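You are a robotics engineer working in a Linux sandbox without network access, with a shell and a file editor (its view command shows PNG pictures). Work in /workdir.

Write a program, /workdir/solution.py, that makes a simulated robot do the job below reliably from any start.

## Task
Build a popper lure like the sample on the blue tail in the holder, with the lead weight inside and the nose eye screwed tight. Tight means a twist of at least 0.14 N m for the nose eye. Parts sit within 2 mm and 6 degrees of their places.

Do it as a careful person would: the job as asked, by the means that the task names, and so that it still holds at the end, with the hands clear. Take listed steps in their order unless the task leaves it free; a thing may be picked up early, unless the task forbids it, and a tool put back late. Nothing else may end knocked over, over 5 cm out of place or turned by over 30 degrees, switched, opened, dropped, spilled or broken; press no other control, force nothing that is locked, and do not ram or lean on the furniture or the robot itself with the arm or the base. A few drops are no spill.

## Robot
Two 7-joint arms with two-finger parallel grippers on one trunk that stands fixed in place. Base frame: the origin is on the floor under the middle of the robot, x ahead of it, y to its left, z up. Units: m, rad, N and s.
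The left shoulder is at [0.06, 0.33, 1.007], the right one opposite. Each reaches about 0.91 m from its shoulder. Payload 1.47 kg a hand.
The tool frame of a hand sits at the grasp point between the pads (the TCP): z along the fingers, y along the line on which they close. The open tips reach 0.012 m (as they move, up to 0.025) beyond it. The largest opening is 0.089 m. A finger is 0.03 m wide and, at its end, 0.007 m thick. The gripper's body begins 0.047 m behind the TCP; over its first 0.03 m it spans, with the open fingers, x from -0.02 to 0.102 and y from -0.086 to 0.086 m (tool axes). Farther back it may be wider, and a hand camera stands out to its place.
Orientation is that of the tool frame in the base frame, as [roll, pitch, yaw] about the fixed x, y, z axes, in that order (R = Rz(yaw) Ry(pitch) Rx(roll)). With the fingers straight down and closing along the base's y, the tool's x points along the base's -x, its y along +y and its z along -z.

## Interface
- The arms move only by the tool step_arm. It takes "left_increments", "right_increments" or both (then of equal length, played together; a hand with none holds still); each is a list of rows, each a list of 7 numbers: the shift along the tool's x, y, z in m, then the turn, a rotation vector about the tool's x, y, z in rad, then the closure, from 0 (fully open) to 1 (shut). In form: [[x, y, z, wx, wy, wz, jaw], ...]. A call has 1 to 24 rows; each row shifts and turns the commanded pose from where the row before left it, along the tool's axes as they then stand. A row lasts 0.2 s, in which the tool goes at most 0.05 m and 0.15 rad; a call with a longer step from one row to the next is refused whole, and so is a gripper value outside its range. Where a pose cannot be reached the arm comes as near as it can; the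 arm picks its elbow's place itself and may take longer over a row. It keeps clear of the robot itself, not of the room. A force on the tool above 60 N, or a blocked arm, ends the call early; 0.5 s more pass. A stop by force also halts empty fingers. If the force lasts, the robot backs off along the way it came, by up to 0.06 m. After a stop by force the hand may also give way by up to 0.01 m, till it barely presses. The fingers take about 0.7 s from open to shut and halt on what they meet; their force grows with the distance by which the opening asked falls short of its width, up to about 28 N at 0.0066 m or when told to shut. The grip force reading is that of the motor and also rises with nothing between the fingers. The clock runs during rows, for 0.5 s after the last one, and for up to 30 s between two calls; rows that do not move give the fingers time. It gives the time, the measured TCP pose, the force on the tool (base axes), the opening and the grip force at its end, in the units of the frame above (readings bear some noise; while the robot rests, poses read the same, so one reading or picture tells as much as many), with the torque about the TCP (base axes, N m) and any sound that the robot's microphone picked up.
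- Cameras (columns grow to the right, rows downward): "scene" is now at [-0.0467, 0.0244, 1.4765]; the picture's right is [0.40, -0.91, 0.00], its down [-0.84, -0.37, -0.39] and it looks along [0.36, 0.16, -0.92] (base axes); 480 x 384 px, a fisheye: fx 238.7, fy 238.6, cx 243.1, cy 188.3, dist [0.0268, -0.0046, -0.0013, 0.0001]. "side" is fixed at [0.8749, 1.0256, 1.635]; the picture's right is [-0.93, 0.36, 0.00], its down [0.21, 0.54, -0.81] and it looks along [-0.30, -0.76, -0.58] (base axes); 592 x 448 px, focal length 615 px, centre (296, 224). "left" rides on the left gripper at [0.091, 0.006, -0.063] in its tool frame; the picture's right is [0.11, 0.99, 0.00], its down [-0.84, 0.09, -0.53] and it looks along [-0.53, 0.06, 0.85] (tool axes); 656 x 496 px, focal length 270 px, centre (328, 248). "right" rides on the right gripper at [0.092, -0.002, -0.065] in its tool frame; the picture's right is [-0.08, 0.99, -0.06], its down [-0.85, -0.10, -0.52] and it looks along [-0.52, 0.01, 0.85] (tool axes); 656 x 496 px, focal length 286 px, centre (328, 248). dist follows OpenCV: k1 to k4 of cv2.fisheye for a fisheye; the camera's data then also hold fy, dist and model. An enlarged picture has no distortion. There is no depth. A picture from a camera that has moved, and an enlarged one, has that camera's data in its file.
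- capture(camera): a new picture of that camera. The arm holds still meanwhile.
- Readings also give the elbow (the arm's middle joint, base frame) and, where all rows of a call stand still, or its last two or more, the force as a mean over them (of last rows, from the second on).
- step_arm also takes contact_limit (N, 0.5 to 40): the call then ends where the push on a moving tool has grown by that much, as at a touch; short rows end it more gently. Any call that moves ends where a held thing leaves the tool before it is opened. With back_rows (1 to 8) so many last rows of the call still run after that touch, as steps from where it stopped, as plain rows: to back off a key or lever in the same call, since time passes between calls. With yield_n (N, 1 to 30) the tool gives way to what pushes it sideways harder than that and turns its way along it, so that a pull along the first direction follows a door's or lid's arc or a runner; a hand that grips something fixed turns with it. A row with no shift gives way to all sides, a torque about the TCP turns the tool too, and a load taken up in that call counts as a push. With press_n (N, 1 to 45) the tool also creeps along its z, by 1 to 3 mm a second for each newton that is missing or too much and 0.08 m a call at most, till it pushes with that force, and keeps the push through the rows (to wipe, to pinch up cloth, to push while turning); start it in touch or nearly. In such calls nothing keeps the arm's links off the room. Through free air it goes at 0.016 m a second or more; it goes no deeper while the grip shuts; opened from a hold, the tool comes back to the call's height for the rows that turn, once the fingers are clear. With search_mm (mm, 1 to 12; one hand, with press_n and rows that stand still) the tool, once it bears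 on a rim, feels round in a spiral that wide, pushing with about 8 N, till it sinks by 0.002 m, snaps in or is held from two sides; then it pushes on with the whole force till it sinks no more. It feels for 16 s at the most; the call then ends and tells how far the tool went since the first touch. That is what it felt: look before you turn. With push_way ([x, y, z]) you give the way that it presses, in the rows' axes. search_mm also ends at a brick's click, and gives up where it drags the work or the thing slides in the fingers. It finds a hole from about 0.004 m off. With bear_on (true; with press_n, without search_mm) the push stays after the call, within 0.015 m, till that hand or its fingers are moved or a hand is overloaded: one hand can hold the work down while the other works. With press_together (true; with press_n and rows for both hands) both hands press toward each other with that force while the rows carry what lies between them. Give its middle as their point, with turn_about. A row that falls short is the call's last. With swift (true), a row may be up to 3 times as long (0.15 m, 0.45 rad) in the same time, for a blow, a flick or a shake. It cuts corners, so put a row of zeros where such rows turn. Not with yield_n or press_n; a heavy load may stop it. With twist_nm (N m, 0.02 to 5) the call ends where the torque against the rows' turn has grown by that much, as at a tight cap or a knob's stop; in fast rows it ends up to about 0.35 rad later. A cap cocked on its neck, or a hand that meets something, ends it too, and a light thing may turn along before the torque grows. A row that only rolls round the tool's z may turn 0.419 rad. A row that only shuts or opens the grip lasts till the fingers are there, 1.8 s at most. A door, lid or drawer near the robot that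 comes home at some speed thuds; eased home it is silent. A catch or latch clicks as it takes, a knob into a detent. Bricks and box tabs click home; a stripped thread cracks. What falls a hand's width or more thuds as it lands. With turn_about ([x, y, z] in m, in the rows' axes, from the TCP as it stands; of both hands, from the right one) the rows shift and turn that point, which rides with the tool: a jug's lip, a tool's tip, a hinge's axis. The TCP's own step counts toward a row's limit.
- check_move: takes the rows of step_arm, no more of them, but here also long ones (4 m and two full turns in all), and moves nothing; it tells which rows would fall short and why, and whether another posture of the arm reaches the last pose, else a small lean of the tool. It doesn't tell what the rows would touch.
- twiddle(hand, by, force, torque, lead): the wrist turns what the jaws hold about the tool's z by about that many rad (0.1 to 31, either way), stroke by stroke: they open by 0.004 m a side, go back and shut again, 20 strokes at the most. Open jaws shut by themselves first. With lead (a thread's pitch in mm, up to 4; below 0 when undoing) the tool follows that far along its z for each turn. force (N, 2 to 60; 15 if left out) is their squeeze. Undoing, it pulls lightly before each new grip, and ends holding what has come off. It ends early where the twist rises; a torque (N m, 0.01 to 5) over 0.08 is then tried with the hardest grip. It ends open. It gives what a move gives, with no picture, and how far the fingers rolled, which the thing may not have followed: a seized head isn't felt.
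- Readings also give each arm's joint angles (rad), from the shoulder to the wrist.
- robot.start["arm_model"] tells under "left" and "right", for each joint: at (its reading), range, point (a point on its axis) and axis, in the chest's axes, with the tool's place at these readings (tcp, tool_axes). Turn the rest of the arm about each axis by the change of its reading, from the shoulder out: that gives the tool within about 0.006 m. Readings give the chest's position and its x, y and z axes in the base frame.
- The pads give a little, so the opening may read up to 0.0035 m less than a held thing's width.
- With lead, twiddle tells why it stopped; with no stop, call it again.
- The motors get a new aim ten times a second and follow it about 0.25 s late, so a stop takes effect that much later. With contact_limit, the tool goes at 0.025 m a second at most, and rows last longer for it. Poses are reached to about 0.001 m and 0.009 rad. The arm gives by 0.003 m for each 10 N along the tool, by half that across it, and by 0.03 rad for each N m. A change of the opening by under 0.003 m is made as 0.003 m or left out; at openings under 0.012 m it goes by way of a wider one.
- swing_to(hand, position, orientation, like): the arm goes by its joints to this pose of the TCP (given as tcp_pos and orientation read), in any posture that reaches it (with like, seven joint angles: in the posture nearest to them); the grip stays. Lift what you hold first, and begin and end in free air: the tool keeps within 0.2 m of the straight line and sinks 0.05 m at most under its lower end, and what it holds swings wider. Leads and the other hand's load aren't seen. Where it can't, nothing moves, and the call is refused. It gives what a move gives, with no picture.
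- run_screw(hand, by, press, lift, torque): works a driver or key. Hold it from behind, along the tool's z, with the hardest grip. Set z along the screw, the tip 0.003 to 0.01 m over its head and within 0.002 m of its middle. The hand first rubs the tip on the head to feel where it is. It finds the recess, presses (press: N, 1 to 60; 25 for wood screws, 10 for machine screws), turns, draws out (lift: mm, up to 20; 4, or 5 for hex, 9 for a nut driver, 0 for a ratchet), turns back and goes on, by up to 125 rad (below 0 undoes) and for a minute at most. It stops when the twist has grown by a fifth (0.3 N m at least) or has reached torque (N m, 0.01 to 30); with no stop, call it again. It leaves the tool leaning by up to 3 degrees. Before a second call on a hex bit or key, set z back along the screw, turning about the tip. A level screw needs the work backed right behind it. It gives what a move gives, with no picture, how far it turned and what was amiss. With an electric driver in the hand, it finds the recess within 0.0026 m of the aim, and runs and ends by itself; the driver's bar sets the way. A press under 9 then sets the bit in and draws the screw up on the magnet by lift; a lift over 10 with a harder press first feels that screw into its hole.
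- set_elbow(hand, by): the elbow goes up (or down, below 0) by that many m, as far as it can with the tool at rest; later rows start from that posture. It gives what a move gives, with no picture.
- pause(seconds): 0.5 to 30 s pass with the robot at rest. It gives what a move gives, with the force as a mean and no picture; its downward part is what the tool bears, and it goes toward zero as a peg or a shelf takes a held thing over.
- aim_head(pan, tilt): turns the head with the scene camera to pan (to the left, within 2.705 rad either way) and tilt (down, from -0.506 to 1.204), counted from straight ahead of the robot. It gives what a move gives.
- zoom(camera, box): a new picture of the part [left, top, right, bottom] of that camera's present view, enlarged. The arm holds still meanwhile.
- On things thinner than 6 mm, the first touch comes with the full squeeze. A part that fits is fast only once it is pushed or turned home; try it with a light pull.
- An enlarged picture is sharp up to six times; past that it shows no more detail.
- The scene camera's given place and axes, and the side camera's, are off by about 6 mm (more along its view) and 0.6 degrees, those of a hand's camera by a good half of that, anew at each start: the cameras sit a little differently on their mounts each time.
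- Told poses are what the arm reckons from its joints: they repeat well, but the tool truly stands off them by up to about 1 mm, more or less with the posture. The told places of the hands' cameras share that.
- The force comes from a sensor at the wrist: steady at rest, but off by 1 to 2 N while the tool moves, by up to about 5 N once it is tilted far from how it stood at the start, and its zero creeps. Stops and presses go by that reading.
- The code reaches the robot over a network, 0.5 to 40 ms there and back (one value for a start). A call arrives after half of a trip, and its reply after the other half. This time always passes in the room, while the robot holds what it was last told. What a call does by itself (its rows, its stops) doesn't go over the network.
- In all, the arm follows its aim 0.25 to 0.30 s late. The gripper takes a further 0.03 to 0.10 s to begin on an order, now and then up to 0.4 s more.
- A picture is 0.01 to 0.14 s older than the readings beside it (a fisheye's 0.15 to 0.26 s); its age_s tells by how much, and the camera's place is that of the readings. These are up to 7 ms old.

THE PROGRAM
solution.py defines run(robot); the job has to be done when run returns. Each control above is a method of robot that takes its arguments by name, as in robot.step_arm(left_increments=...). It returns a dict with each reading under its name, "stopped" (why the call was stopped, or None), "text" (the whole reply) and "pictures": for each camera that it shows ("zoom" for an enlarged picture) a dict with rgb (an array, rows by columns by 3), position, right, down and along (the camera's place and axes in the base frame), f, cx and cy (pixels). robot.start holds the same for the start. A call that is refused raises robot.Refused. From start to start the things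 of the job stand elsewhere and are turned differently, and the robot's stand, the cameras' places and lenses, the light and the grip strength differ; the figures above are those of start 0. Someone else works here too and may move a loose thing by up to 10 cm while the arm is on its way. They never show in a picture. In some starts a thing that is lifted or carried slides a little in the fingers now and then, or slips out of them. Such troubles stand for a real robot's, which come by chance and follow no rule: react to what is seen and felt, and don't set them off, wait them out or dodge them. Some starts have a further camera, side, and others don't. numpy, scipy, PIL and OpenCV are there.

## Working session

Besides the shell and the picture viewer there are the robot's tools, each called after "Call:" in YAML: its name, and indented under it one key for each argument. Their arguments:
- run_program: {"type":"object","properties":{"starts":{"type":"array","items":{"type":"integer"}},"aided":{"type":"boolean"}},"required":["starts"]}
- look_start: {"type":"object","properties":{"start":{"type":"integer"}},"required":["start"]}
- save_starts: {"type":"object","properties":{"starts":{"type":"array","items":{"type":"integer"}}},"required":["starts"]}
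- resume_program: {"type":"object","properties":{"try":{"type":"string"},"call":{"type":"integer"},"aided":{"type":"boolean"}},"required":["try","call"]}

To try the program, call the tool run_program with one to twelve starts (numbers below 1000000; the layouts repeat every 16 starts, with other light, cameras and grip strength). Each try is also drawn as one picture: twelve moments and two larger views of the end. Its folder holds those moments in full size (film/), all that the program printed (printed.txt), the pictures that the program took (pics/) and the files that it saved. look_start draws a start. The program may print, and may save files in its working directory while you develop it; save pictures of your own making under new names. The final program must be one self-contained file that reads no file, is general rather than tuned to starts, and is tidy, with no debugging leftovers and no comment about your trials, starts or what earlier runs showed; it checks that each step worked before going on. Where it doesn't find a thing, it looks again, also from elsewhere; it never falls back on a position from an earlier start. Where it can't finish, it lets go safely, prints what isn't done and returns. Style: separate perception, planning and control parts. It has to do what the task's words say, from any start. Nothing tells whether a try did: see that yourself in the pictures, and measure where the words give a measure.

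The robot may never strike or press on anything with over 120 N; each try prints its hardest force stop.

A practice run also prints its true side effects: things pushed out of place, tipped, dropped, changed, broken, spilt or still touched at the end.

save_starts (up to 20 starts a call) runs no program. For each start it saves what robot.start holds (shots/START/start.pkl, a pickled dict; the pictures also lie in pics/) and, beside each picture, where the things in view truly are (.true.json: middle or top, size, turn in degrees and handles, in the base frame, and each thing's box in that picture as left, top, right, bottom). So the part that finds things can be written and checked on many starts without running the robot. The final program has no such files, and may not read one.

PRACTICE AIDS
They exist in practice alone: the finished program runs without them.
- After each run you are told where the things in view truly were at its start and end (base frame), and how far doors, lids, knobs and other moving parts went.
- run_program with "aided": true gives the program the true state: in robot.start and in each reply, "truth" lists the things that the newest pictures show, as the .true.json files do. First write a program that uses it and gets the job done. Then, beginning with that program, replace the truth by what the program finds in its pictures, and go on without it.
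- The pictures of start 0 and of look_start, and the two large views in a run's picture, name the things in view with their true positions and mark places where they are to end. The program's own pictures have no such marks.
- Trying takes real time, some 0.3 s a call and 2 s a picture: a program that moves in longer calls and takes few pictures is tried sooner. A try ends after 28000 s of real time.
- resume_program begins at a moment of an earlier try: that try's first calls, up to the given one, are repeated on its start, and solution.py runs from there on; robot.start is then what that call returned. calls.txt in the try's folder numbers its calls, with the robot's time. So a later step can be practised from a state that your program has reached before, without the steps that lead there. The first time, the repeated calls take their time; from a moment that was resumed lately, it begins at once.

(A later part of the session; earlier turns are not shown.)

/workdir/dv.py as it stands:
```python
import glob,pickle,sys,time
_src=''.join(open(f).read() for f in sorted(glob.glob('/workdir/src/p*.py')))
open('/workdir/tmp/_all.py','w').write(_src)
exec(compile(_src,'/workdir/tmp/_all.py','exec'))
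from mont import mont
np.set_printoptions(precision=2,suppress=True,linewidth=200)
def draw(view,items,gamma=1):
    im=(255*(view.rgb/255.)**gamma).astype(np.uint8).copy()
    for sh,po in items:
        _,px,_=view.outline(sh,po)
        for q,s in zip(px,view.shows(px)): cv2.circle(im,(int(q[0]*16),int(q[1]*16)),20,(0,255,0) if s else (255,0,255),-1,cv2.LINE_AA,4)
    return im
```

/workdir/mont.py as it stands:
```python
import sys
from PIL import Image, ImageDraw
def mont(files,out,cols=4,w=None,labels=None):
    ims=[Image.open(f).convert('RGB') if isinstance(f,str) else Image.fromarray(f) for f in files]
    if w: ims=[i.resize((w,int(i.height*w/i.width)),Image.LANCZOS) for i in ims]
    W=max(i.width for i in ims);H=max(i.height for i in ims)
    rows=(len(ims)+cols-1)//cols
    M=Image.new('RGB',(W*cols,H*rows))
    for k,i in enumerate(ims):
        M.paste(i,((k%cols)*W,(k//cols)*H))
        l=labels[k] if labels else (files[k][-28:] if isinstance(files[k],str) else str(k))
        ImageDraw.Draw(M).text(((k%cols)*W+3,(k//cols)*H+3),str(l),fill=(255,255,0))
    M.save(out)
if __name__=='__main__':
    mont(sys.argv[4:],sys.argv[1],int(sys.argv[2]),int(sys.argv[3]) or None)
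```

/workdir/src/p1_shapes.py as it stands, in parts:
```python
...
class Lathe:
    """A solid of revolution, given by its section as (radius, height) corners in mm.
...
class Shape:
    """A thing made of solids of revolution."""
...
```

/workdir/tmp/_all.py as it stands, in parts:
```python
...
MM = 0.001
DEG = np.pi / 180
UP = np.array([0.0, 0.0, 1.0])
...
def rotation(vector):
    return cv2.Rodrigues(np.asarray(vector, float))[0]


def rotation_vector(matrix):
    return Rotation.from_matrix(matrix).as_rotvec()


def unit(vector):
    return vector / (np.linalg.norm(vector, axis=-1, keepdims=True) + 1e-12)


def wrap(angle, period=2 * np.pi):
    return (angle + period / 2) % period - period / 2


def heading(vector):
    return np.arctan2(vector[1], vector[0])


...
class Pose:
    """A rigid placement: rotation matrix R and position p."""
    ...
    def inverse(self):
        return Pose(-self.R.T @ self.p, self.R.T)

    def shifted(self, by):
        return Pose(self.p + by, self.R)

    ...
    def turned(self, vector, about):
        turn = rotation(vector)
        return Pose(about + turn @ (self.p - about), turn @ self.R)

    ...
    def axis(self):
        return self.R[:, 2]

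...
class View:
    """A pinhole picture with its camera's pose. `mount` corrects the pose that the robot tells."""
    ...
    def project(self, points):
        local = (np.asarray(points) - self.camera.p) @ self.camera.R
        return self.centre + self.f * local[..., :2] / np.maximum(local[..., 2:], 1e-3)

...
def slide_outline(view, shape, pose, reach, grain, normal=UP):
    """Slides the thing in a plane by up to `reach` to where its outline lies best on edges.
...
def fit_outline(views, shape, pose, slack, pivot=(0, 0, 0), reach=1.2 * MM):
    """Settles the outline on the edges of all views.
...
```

View /workdir/tmp/a.png

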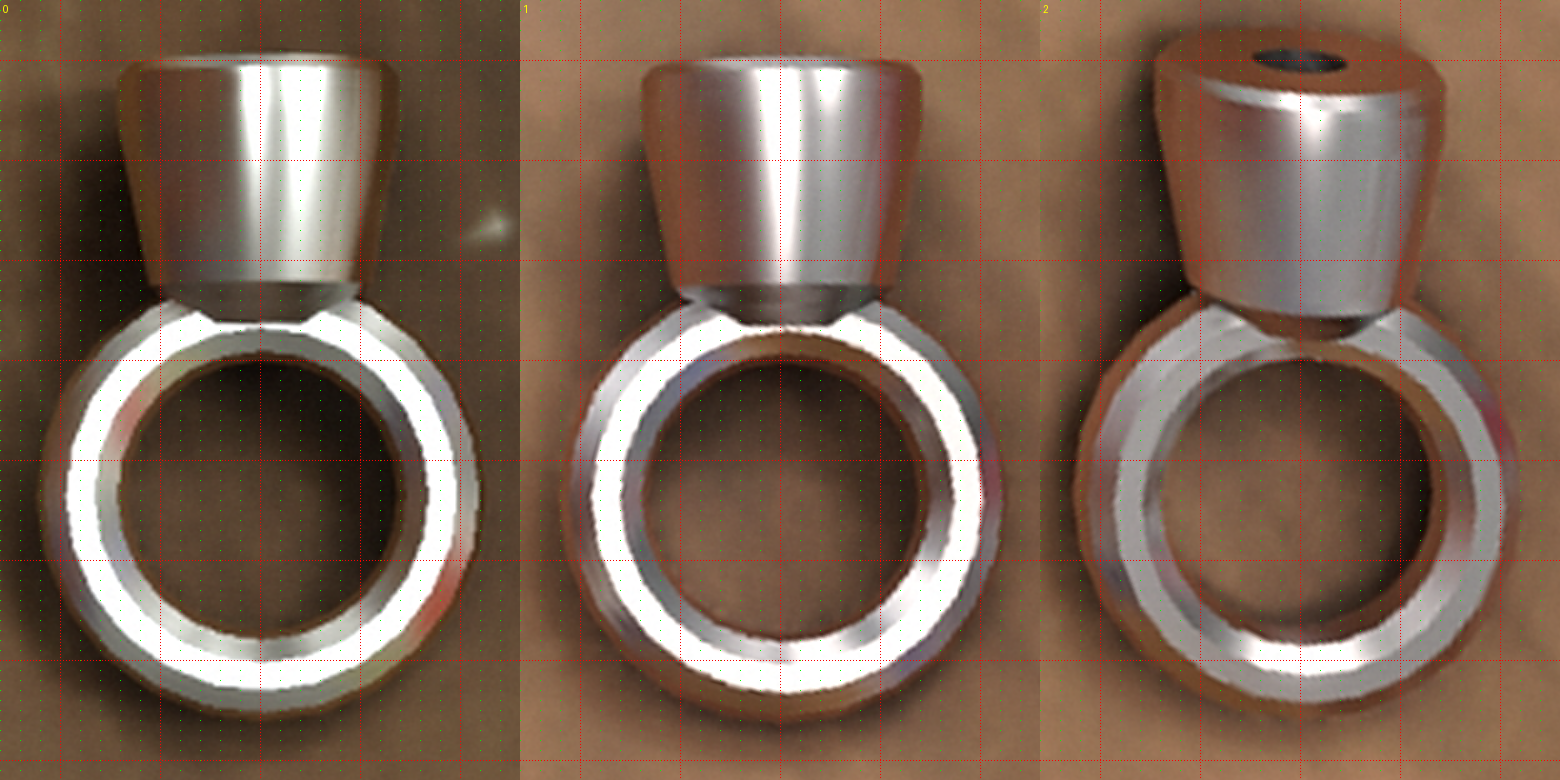

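```bash
cd /workdir; cat >> src/p1_shapes.py <<'E'
def ring(radius, tube, place):
    """A ring of ten-sided wire."""
    a = np.arange(10) * np.pi / 5
    return Lathe(np.c_[radius + tube * np.cos(a), tube * np.sin(a)], [1, 2, 3, 4, 6, 7, 8, 9], place=place)


def bead(radius, height):
    """A bevelled cylinder with a countersunk bore."""
    lower = [(2.5, 1.5), (4, 0), (radius - 1, 0), (radius, 1)]
    return Lathe(lower + [(r, height - z) for r, z in lower[::-1]], range(8), [3])


def painted_eye(side):
    place = Pose([0, side * 21 * MM, 28 * MM], rotation([-side * np.pi / 2, 0, 0]))
    return Lathe([(0, -1), (6, -1), (6, 0.5), (5, 1.3), (3, 1.3), (0, 1.3)], [2, 4], place=place)


@dataclass(frozen=True, eq=False)
class Part:
    """A loose part. Its frame has z along the wire, from the face that goes down."""

    name: str
    shape: Shape
    plain: Shape            # the shape without what depends on the turn about the wire
    colour: str
    radius: float
    height: float
    seat: float             # height of its place over the top of the tail
    period: float = 0.0     # the turn about the wire after which it looks the same; 0 if it is round
    reversible: bool = False


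WIRE_LENGTH = 100 * MM
TAIL_HEIGHT = 73 * MM
HOLDER_SIZE = np.array([80, 50, 38]) * MM
RING_MIDDLE = np.array([0, 0, 21.8 * MM])

WEIGHT_BEAD = bead(7, 20)
BODY_BARREL = Lathe([(2.5, 0), (17.5, 0), (19.8, 22.5), (21, 45), (2.5, 45)], [0, 1, 3, 4], [1, 2])
COLLAR_DISC = bead(21, 8)
HOOK_RING = ring(4.3, 1.2, Pose([25.5 * MM, 0, 4 * MM]))
HEAD_CUP = Lathe([(2.5, 0), (21, 0), (21.5, 25), (22.5, 48), (20.5, 48), (15, 42), (9, 39), (2.5, 38)],
                 [0, 1, 3, 4, 7], [1, 2])
NOSE_NUT = Lathe([(0, 0), (2.3, 0), (6.2, 0), (7, 0.8), (5.5, 11), (2.5, 13), (0, 13)], [1, 2, 3, 4], [3])
NOSE_RING = ring(9, 2.2, Pose(RING_MIDDLE, rotation([np.pi / 2, 0, 0])))

WEIGHT = Part("lead weight", Shape(WEIGHT_BEAD), Shape(WEIGHT_BEAD), "grey", 7 * MM, 20 * MM, -21 * MM,
              reversible=True)
BODY = Part("white body", Shape(BODY_BARREL), Shape(BODY_BARREL), "grey", 21 * MM, 45 * MM, 0.0)
COLLAR = Part("hook collar", Shape(COLLAR_DISC, HOOK_RING), Shape(COLLAR_DISC), "grey", 21 * MM, 8 * MM, 45 * MM,
              period=2 * np.pi, reversible=True)
HEAD = Part("red head", Shape(HEAD_CUP, painted_eye(1), painted_eye(-1)), Shape(HEAD_CUP), "red",
            22.5 * MM, 48 * MM, 53 * MM, period=np.pi)
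NOSE = Part("nose eye", Shape(NOSE_NUT, NOSE_RING), Shape(NOSE_NUT, NOSE_RING), "grey", 7 * MM, 33 * MM, 91 * MM)
PARTS = (WEIGHT, BODY, COLLAR, HEAD, NOSE)

TAIL = Shape(Lathe([(0, -35), (12.5, -35), (17.5, 0), (8.3, 0), (7.5, -1), (7.5, -21), (0, -21)], [2, 3]))
WIRE_TIP = Shape(Lathe([(0, -30), (2, -30), (2, -2), (1, 0), (0, 0)], [2, 3], [1]))
SAMPLE = Shape(Lathe([(0, -55), (7, -55), (13.5, -27), (17.5, 0), (19.8, 22.5), (21, 45), (21, 53), (22.5, 101),
                      (0, 101)], [1, 3, 5, 6, 7], [1, 2, 3, 4, 6]))


E
cat > src/p4_kinematics.py <<'E'
# =============================================================================
# Planning
# =============================================================================

class Kinematics:
    """The postures of one arm, with the elbow up and tucked in."""

    ELBOW_OUT = 0.045
    LEAST_BEND = 0.85

    def __init__(self, model, chest):
        self.at = np.array(model["at"])
        self.low, self.high = np.array(model["range"]).T
        self.points = chest(model["point"])
        self.axes = unit(np.array(model["axis"])) @ chest.R.T
        self.tool = chest * Pose(model["tcp"], Rotation.from_matrix(np.array(model["tool_axes"]).T).as_matrix())
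        self.shoulder = self.points[0]
        self.outward = np.sign(self.shoulder[1])

    def forward(self, joints):
        """The tool's pose, and a point and the direction of each joint's axis."""
        R, p = np.eye(3), np.zeros(3)
        points, axes = np.empty((7, 3)), np.empty((7, 3))
        for i, turn in enumerate(self.axes * (joints - self.at)[:, None]):
            points[i], axes[i] = R @ self.points[i] + p, R @ self.axes[i]
            R = R @ rotation(turn)
            p = points[i] - R @ self.points[i]
        return Pose(p, R) * self.tool, points, axes

    def elbow_out(self, joints):
        return (self.forward(joints)[1][3, 1] - self.shoulder[1]) * self.outward

    def bearing(self, point):
        return heading(point - self.shoulder)

    def spare_reach(self, pose):
        """Roughly how much farther the wrist could be from the shoulder."""
        flange = pose.p - 0.247 * pose.axis - self.shoulder
        along = flange @ pose.axis
        return 0.632 - np.hypot(along, np.linalg.norm(flange - along * pose.axis) - 0.076)

    def follow(self, pose, joints, free=np.ones(7)):
        """The posture for a pose that grows out of `joints`, or None."""
        joints = np.array(joints, float)
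        for _ in range(40):
            tool, points, axes = self.forward(joints)
            error = np.r_[pose.p - tool.p, 0.3 * cv2.Rodrigues(pose.R @ tool.R.T)[0].ravel()]
            if np.linalg.norm(error) < 2e-4:
                return joints
            jacobian = np.c_[np.cross(axes, tool.p - points), 0.3 * axes].T * free
            step = jacobian.T @ np.linalg.solve(jacobian @ jacobian.T + 1e-4 * np.eye(6), error)
            joints += step * min(1, 0.4 / np.abs(step).max())
        return None

    def is_easy(self, joints):
        return (joints is not None and np.all((joints > self.low + 0.12) & (joints < self.high - 0.12))
                and joints[3] > self.LEAST_BEND and self.elbow_out(joints) < self.ELBOW_OUT)

    def posture(self, pose):
        """An easy posture for a pose, or None."""
        if self.spare_reach(pose) < 0:
            return None
        for swivel in (0.0, 0.35, -0.35):
            seed = np.array([self.axes[0, 2] * self.bearing(pose.p - 0.2 * pose.axis), 0.2, swivel, 1.5, 0, 1.0, 0])
            seed[6] = heading(self.forward(seed)[0].R.T @ pose.R[:, 0]) * self.axes[0, 2]
            joints = self.follow(pose, seed, np.array([1, 1, 0, 1, 1, 1, 1]))
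            if joints is not None and self.is_easy(wrap(joints)):
                return wrap(joints)
        return None

    def can_follow(self, path):
        """Whether the arm can swing to the first pose and go straight on through the others."""
        joints = self.posture(path[0])
        for pose in along_path(path, 0.05, 0.25):
            if not self.is_easy(joints):
                return False
            joints = self.follow(pose, joints)
        return self.is_easy(joints)


def between(start, goal, count, about=(0, 0, 0)):
    """`count` even steps to the goal, in which the tool's point `about` goes straight."""
    turn = rotation_vector(goal.R @ start.R.T)
    first, last = start(about), goal(about)
    return [start.turned(k * turn, first).shifted(k * (last - first)) for k in np.arange(1, count + 1) / count]


def step_count(start, goal, shift, turn):
    far = np.linalg.norm(goal.p - start.p) / shift
    return int(max(far, np.linalg.norm(rotation_vector(goal.R @ start.R.T)) / turn)) + 1


def along_path(path, shift, turn):
    legs = [between(a, b, step_count(a, b, shift, turn)) for a, b in zip(path, path[1:])]
    return sum(legs, [path[0]])


def tool_axes(azimuth, lean):
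    """Fingers down, then swung by `lean` toward `azimuth`, which is also the camera's side."""
    return rotation(azimuth * UP) @ rotation([0, -lean, 0]) @ np.diag([1.0, -1.0, -1.0])


E
cat > v6.py <<'E'
from dv import *
st=pickle.load(open('shots/0/start.pkl','rb'))
K={h:Kinematics(st['arm_model'][h],Pose(st['chest position'],np.array(st['chest axes']).T)) for h in('left','right')}
def sv(k,q):
    t,p,a=k.forward(q);return np.linalg.svd(np.c_[np.cross(a,t.p-p),.3*a])[1][-1]
t=time.time();n=0
for h,P in(('right',(.733,.02,.99)),('right',(.62,-.065,.99)),('left',(.733,.02,1.03)),('right',(.514,-.177,.83)),('left',(.511,.235,.83)),('left',(.511,.235,1.04))):
  k=K[h];P=np.array(P);print(h,P)
  for lean in(0,12,22,30,36,50,75):
    row=''
    for daz in(-75,-60,-45,-30,0,30,45,60,75):
        R=tool_axes(k.bearing(P)+daz*DEG,lean*DEG);q=k.posture(Pose(P-.02*R[:,2],R));n+=1
        row+=' ---------------' if q is None else ' [%4.1f %4.0f %3.0f]'%(q[5],k.elbow_out(q)*1e3,sv(k,q)*1e3)
    print('%2d'%lean,row)
print((time.time()-t)/n)
for P in((.733,.02,.99),(.62,-.065,.99),(.684,.125,.99)):
  k=K['right'];P=np.array(P)
  f=lambda d:(lambda R:Pose(P-.02*R[:,2],R))(tool_axes(k.bearing(P)+d*DEG,36*DEG))
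  q=k.posture(f(0));o=[]
  for d in list(range(0,46,5))+(list(range(45,-46,-5))+list(range(-45,46,5)))*8:
    q=k.follow(f(d),q)
    if q is None: break
    if abs(d)==45:o.append(round(k.elbow_out(q)*1e3))
  print(o[::2])
E
python3 v6.py
```

```text
right [0.73 0.02 0.99]
 0  --------------- --------------- --------------- --------------- --------------- --------------- --------------- --------------- ---------------
12  --------------- --------------- --------------- --------------- --------------- --------------- --------------- --------------- ---------------
22  --------------- --------------- --------------- --------------- [ 1.0 -110  55] --------------- --------------- --------------- ---------------
30  --------------- --------------- [ 1.1 -141  49] [ 0.9 -120  69] [ 0.7  -97  82] [ 0.9  -88  69] [ 1.1  -88  49] --------------- ---------------
36  --------------- --------------- [ 1.0 -136  65] [ 0.8 -113  83] [ 0.5  -90  97] [ 0.8  -82  83] [ 1.0  -79  65] --------------- ---------------
50  --------------- [ 1.2 -167  57] [ 0.9 -131  87] [ 0.6 -104  86] [ 0.1  -84  62] [ 0.6  -76  86] [ 0.9  -67  87] [ 1.2  -63  57] ---------------
75  --------------- [ 1.3 -182  81] [ 1.0 -143 107] [ 0.7 -112  95] [-0.7  -99  82] [ 0.7  -65  95] [ 1.0  -53 107] [ 1.3  -44  81] ---------------
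right [ 0.62 -0.07  0.99]
 0  [ 1.4  -83  72] [ 1.4  -83  72] [ 1.4  -83  72] [ 1.4  -83  72] [ 1.4  -83  72] [ 1.4  -83  72] [ 1.4  -83  72] [ 1.4  -83  72] [ 1.4  -83  72]
12  [ 1.3  -90  80] [ 1.2  -82  87] [ 1.2  -75  92] [ 1.1  -68  96] [ 1.0  -60  98] [ 1.1  -58  96] [ 1.2  -58  92] [ 1.2  -60  87] [ 1.3  -64  80]
22  [ 1.3  -97  86] [ 1.1  -82  97] [ 1.0  -69 104] [ 0.9  -58 109] [ 0.7  -46 113] [ 0.9  -43 109] [ 1.0  -44 104] [ 1.1  -47  97] [ 1.3  -51  86]
30  [ 1.3 -104  91] [ 1.1  -83 103] [ 0.9  -64 110] [ 0.7  -50 107] [ 0.5  -37  89] [ 0.7  -36 107] [ 0.9  -36 110] [ 1.1  -38 103] [ 1.3  -42  91]
36  [ 1.3 -109  94] [ 1.1  -84 107] [ 0.8  -62 111] [ 0.6  -46  95] [ 0.3  -33  65] [ 0.6  -32  95] [ 0.8  -32 111] [ 1.1  -33 107] [ 1.3  -36  94]
50  [ 1.4 -125 100] [ 1.1  -92 115] [ 0.8  -62 110] [ 0.5  -41  79] [-0.1  -31  10] [ 0.5  -28  79] [ 0.8  -25 110] [ 1.1  -23 115] [ 1.4  -23 100]
75  [ 1.6 -160 109] [ 1.3 -121 129] [ 1.0  -83 130] [ 0.8  -53 107] [-0.9  -59  88] [ 0.8  -21 107] [ 1.0  -15 130] [ 1.3   -8 129] [ 1.6   -4 109]
left [0.73 0.02 1.03]
 0  --------------- --------------- --------------- --------------- --------------- --------------- --------------- --------------- ---------------
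12  --------------- --------------- --------------- --------------- --------------- --------------- --------------- --------------- ---------------
22  --------------- --------------- --------------- --------------- [ 1.1  -93  57] --------------- --------------- --------------- ---------------
30  --------------- --------------- [ 1.2  -70  52] [ 1.0  -71  71] [ 0.8  -80  83] [ 1.0 -103  71] [ 1.2 -124  52] --------------- ---------------
36  --------------- --------------- [ 1.1  -62  68] [ 0.8  -65  84] [ 0.6  -73  97] [ 0.8  -96  84] [ 1.1 -118  68] --------------- ---------------
50  --------------- [ 1.2  -45  62] [ 0.9  -50  90] [ 0.6  -57  89] [ 0.1  -65  59] [ 0.6  -86  89] [ 0.9 -113  90] [ 1.2 -148  62] ---------------
75  --------------- [ 1.3  -27  88] [ 1.0  -37 110] [ 0.7  -49  94] [-0.6  -77  72] [ 0.7  -90  94] [ 1.0 -122 110] [ 1.3 -161  88] ---------------
right [ 0.51 -0.18  0.83]
 0  [ 0.8  -34 129] [ 0.8  -34 129] [ 0.8  -34 129] [ 0.8  -34 129] [ 0.8  -34 129] [ 0.8  -34 129] [ 0.8  -34 129] [ 0.8  -34 129] [ 0.8  -34 129]
12  [ 0.7  -40 123] [ 0.7  -35 114] [ 0.6  -31 103] [ 0.5  -28  94] [ 0.5  -24  86] [ 0.5  -23  94] [ 0.6  -23 103] [ 0.7  -24 114] [ 0.7  -25 123]
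22  [ 0.8  -47 120] [ 0.6  -38 104] [ 0.5  -30  84] [ 0.4  -23  65] [ 0.2  -20  42] [ 0.4  -20  65] [ 0.5  -19  84] [ 0.6  -18 104] [ 0.8  -18 120]
30  [ 0.8  -56 123] [ 0.7  -43 104] [ 0.5  -30  79] [ 0.3  -21  54] [-0.1  -20   7] [ 0.3  -20  54] [ 0.5  -17  79] [ 0.7  -14 104] [ 0.8  -13 123]
36  [ 0.9  -65 126] [ 0.7  -48 107] [ 0.5  -33  81] [ 0.3  -22  55] [-0.3  -23  22] [ 0.3  -20  55] [ 0.5  -14  81] [ 0.7  -10 107] [ 0.9   -8 126]
50  [ 1.1  -91 133] [ 0.9  -68 123] [ 0.7  -46 100] [ 0.5  -30  77] [-0.8  -39  75] [ 0.5  -13  77] [ 0.7   -6 100] [ 0.9    1 123] [ 1.1    6 133]
75  [ 1.5 -154 138] [ 1.3 -131 144] [ 1.2 -104 141] [ 1.1  -76 128] --------------- [ 1.1    6 128] [ 1.2   22 141] [ 1.3   35 144] [ 1.5   41 138]
left [0.51 0.23 0.83]
 0  [ 0.8  -19 132] [ 0.8  -19 132] [ 0.8  -19 132] [ 0.8  -19 132] [ 0.8  -19 132] [ 0.8  -19 132] [ 0.8  -19 132] [ 0.8  -19 132] [ 0.8  -19 132]
12  [ 0.7  -11 121] [ 0.6  -11 111] [ 0.6  -11 101] [ 0.5  -11  92] [ 0.4  -12  84] [ 0.5  -15  92] [ 0.6  -18 101] [ 0.6  -21 111] [ 0.7  -25 121]
22  [ 0.8   -5 120] [ 0.6   -6 102] [ 0.5   -8  82] [ 0.3  -10  63] [ 0.2   -9  40] [ 0.3  -12  63] [ 0.5  -17  82] [ 0.6  -24 102] [ 0.8  -32 120]
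30  [ 0.8    1 123] [ 0.7   -2 103] [ 0.5   -6  78] [ 0.3  -10  52] [-0.1  -10   5] [ 0.3  -10  52] [ 0.5  -18  78] [ 0.7  -28 103] [ 0.8  -40 123]
36  [ 0.9    6 127] [ 0.7    1 107] [ 0.5   -4  80] [ 0.3   -9  54] [-0.3  -12  22] [ 0.3  -11  54] [ 0.5  -20  80] [ 0.7  -33 107] [ 0.9  -48 127]
50  [ 1.1   23 135] [ 0.9   14 124] [ 0.7    4  99] [ 0.5   -3  77] [-0.8  -23  75] [ 0.5  -18  77] [ 0.7  -32 100] [ 0.9  -52 124] [ 1.1  -73 135]
75  [ 1.6   23 136] [ 1.5   19 136] [ 1.2   40 139] [ 1.2   21 123] --------------- [ 1.2  -62 123] [ 1.2  -89 139] [ 1.3 -114 145] [ 1.5 -136 140]
left [0.51 0.23 1.04]
 0  [ 1.4   -7 118] [ 1.4   -7 118] [ 1.4   -7 118] [ 1.4   -7 118] [ 1.4   -7 118] [ 1.4   -7 118] [ 1.4   -7 118] [ 1.4   -7 118] [ 1.4   -7 118]
12  [ 1.3   -2 122] [ 1.2   -1 124] [ 1.2    0 126] [ 1.1    2 127] [ 1.1    4 128] [ 1.1    3 127] [ 1.2    1 126] [ 1.2   -3 124] [ 1.3   -7 122]
22  [ 1.3   -0 125] [ 1.2    0 128] [ 1.1    2 131] [ 1.0    5 132] [ 0.9   12 134] [ 1.0   13 132] [ 1.1    9 131] [ 1.2    2 128] [ 1.3   -8 125]
30  [ 1.3    1 127] [ 1.2   -0 131] [ 1.0    1 133] [ 0.8    5 131] [ 0.7   17 125] [ 0.8   22 131] [ 1.0   17 133] [ 1.2    6 131] [ 1.3   -9 127]
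36  [ 1.3    3 129] [ 1.2   -1 133] [ 0.9   -1 133] [ 0.7    5 123] [ 0.5   21 112] [ 0.7   27 123] [ 0.9   22 133] [ 1.2    8 133] [ 1.3  -12 129]
50  [ 1.4    8 134] [ 1.2   -3 138] [ 0.9   -7 131] [ 0.6    4  99] [ 0.1   25  81] [ 0.6   36  99] [ 0.9   31 131] [ 1.2    8 138] [ 1.4  -22 134]
75  [ 1.7   30 142] [ 1.4    8 144] [ 1.2  -12 137] [ 0.8  -10 103] [-0.8   10  60] [ 0.6   -7  86] [ 1.2   27 137] [ 1.4  -15 144] [ 1.7  -59 142]
0.0010454963754724573
[-44, -166, -44, -166, -44, -166, -44, -166, -44, -166, -44, -166, -44, -166, -44, -166, -44]
[-27, -67, -27, -67, -27, -67, -27, -67, -27, -67, -27, -67, -27, -67, -27, -67, -27]
[-89, -196, -89, -196, -89, -196, -89, -196, -89, -196, -89, -196, -89, -196, -89, -196, -89]
```

```bash
cd /workdir; python3 - <<'E'
s=open('src/p4_kinematics.py').read()
s=s.replace("    LEAST_BEND = 0.85\n","    LEAST_AGILITY = 0.042\n")
s=s.replace('''    def elbow_out(self, joints):
        return (self.forward(joints)[1][3, 1] - self.shoulder[1]) * self.outward

''','')
a=s.index('    def is_easy');b=s.index('    def posture')
s=s[:a]+'''    def is_easy(self, joints):
        """Whether a posture is off the joints' stops and off singularities, with the elbow in."""
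        if joints is None or np.any((joints < self.low + 0.12) | (joints > self.high - 0.12)):
            return False
        tool, points, axes = self.forward(joints)
        agility = np.linalg.svd(np.c_[np.cross(axes, tool.p - points), 0.3 * axes], compute_uv=False)[-1]
        return agility > self.LEAST_AGILITY and (points[3, 1] - self.shoulder[1]) * self.outward < self.ELBOW_OUT

'''+s[b:]
open('src/p4_kinematics.py','w').write(s)
E
cat > v7.py <<'E'
from dv import *
D={s:pickle.load(open(f'runs/006_start{s}/out.pkl','rb')) for s in(0,1,5,7,11,14)}
cal=pickle.load(open('tmp/cal.pkl','rb'))
def rect(v,q,xr,yr,res,z=0,g=5):
    A,B=np.meshgrid(np.arange(*xr,res),np.arange(*yr,res));P=np.dstack([A,B,0*A+z])*MM
    im=cv2.remap(v.rgb,v.project(q(P)).astype(np.float32),None,cv2.INTER_CUBIC)
    for k in range(-200,200,g):
        x=int((k-xr[0])/res);yy=int((k-yr[0])/res);c=(255,0,0) if k==0 else (0,255,0)
        if 0<=x<im.shape[1]: im[::4,x]=c
        if 0<=yy<im.shape[0]: im[yy,::4]=c
    return im
SC=Shape(Lathe([(0,-1),(3,-1),(3.5,0),(0,0)],[2]))
ims=[]
for s,(out,T) in D.items():
    m,top,tip=cal[s,'left'];q=Pose(tip-[0,0,.1],rotation([0,0,T['blue lure tail']['yaw']*DEG]))
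    vs=[View(e[2],Pose(**m)) for e in out if e[0]=='top' and e[1]=='left']
    for sg in(1,-1):
        p=q*Pose([sg*.028,0,-.035]);rays=[]
        for v in vs:
            _,a=slide_outline(v,SC,p,.004,.0002);_,a=fit_outline([v],SC,a,[.002,.002,0,0,0,0],reach=.0008);rays.append((v.camera.p,unit(a.p-v.camera.p)))
        A=sum(np.eye(3)-np.outer(d,d) for c,d in rays);b=sum((np.eye(3)-np.outer(d,d))@c for c,d in rays)
        print(s,q.inverse()(np.linalg.solve(A,b))*1e3,end=' ')
    print()
    if s==0: ims+=[rect(vs[i],q,(-45,45),(-32,32),.15,-35) for i in(1,4)]+[draw(vs[2],[(TAIL,q)])]
    if s in(0,5,14):
        t=T['lure sample'];vs=[View(e[2],Pose(**cal[s,e[1]][0])) for e in out if e[0]=='survey']
        R=rotation([0,0,t['yaw']*DEG])@rotation([0,np.pi/2,0]);p=Pose(np.array([*t['centre'][:2],tip[2]-.173+.027])-R@[0,0,.026],R)
        sc,p=slide_outline(vs[0],SAMPLE,p,.03,.001);su,p=fit_outline(vs,SAMPLE,p,[.005,.005,.005,0,0,.05],reach=.004)
        print('sample',sc,su,q.inverse()(p.p)*1e3);c=vs[0].project(p.p).astype(int)
        ims.append(cv2.resize(draw(vs[0],[(SAMPLE,p)])[max(c[1]-50,0):c[1]+50,c[0]-80:c[0]+120],None,fx=3,fy=3))
mont(ims,'tmp/a.png',3,600)
E
python3 v7.py
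```

```text
0 [ 27.11   0.36 -37.36] 0 [-27.     0.07 -38.11] 
sample 0.675233 0.9450980392156862 [-31.56  98.38 -43.76]
1 [ 26.79   0.17 -37.58] 1 [-27.25   0.01 -38.27] 
5 [ 27.42  -0.09 -36.7 ] 5 [-26.7    0.34 -37.4 ] 
sample 0.75816983 0.9556103575832305 [-28.41 106.61 -42.69]
7 [ 27.02   0.54 -37.3 ] 7 [-26.92   0.22 -37.79] 
11 [ 27.44  -0.23 -37.61] 11 [-26.68   0.16 -38.02] 
14 [ 27.34   0.06 -37.4 ] 14 [-26.98   0.07 -37.23] 
sample 0.7717013 0.9414694894146949 [-48.77 114.2  -44.32]
```

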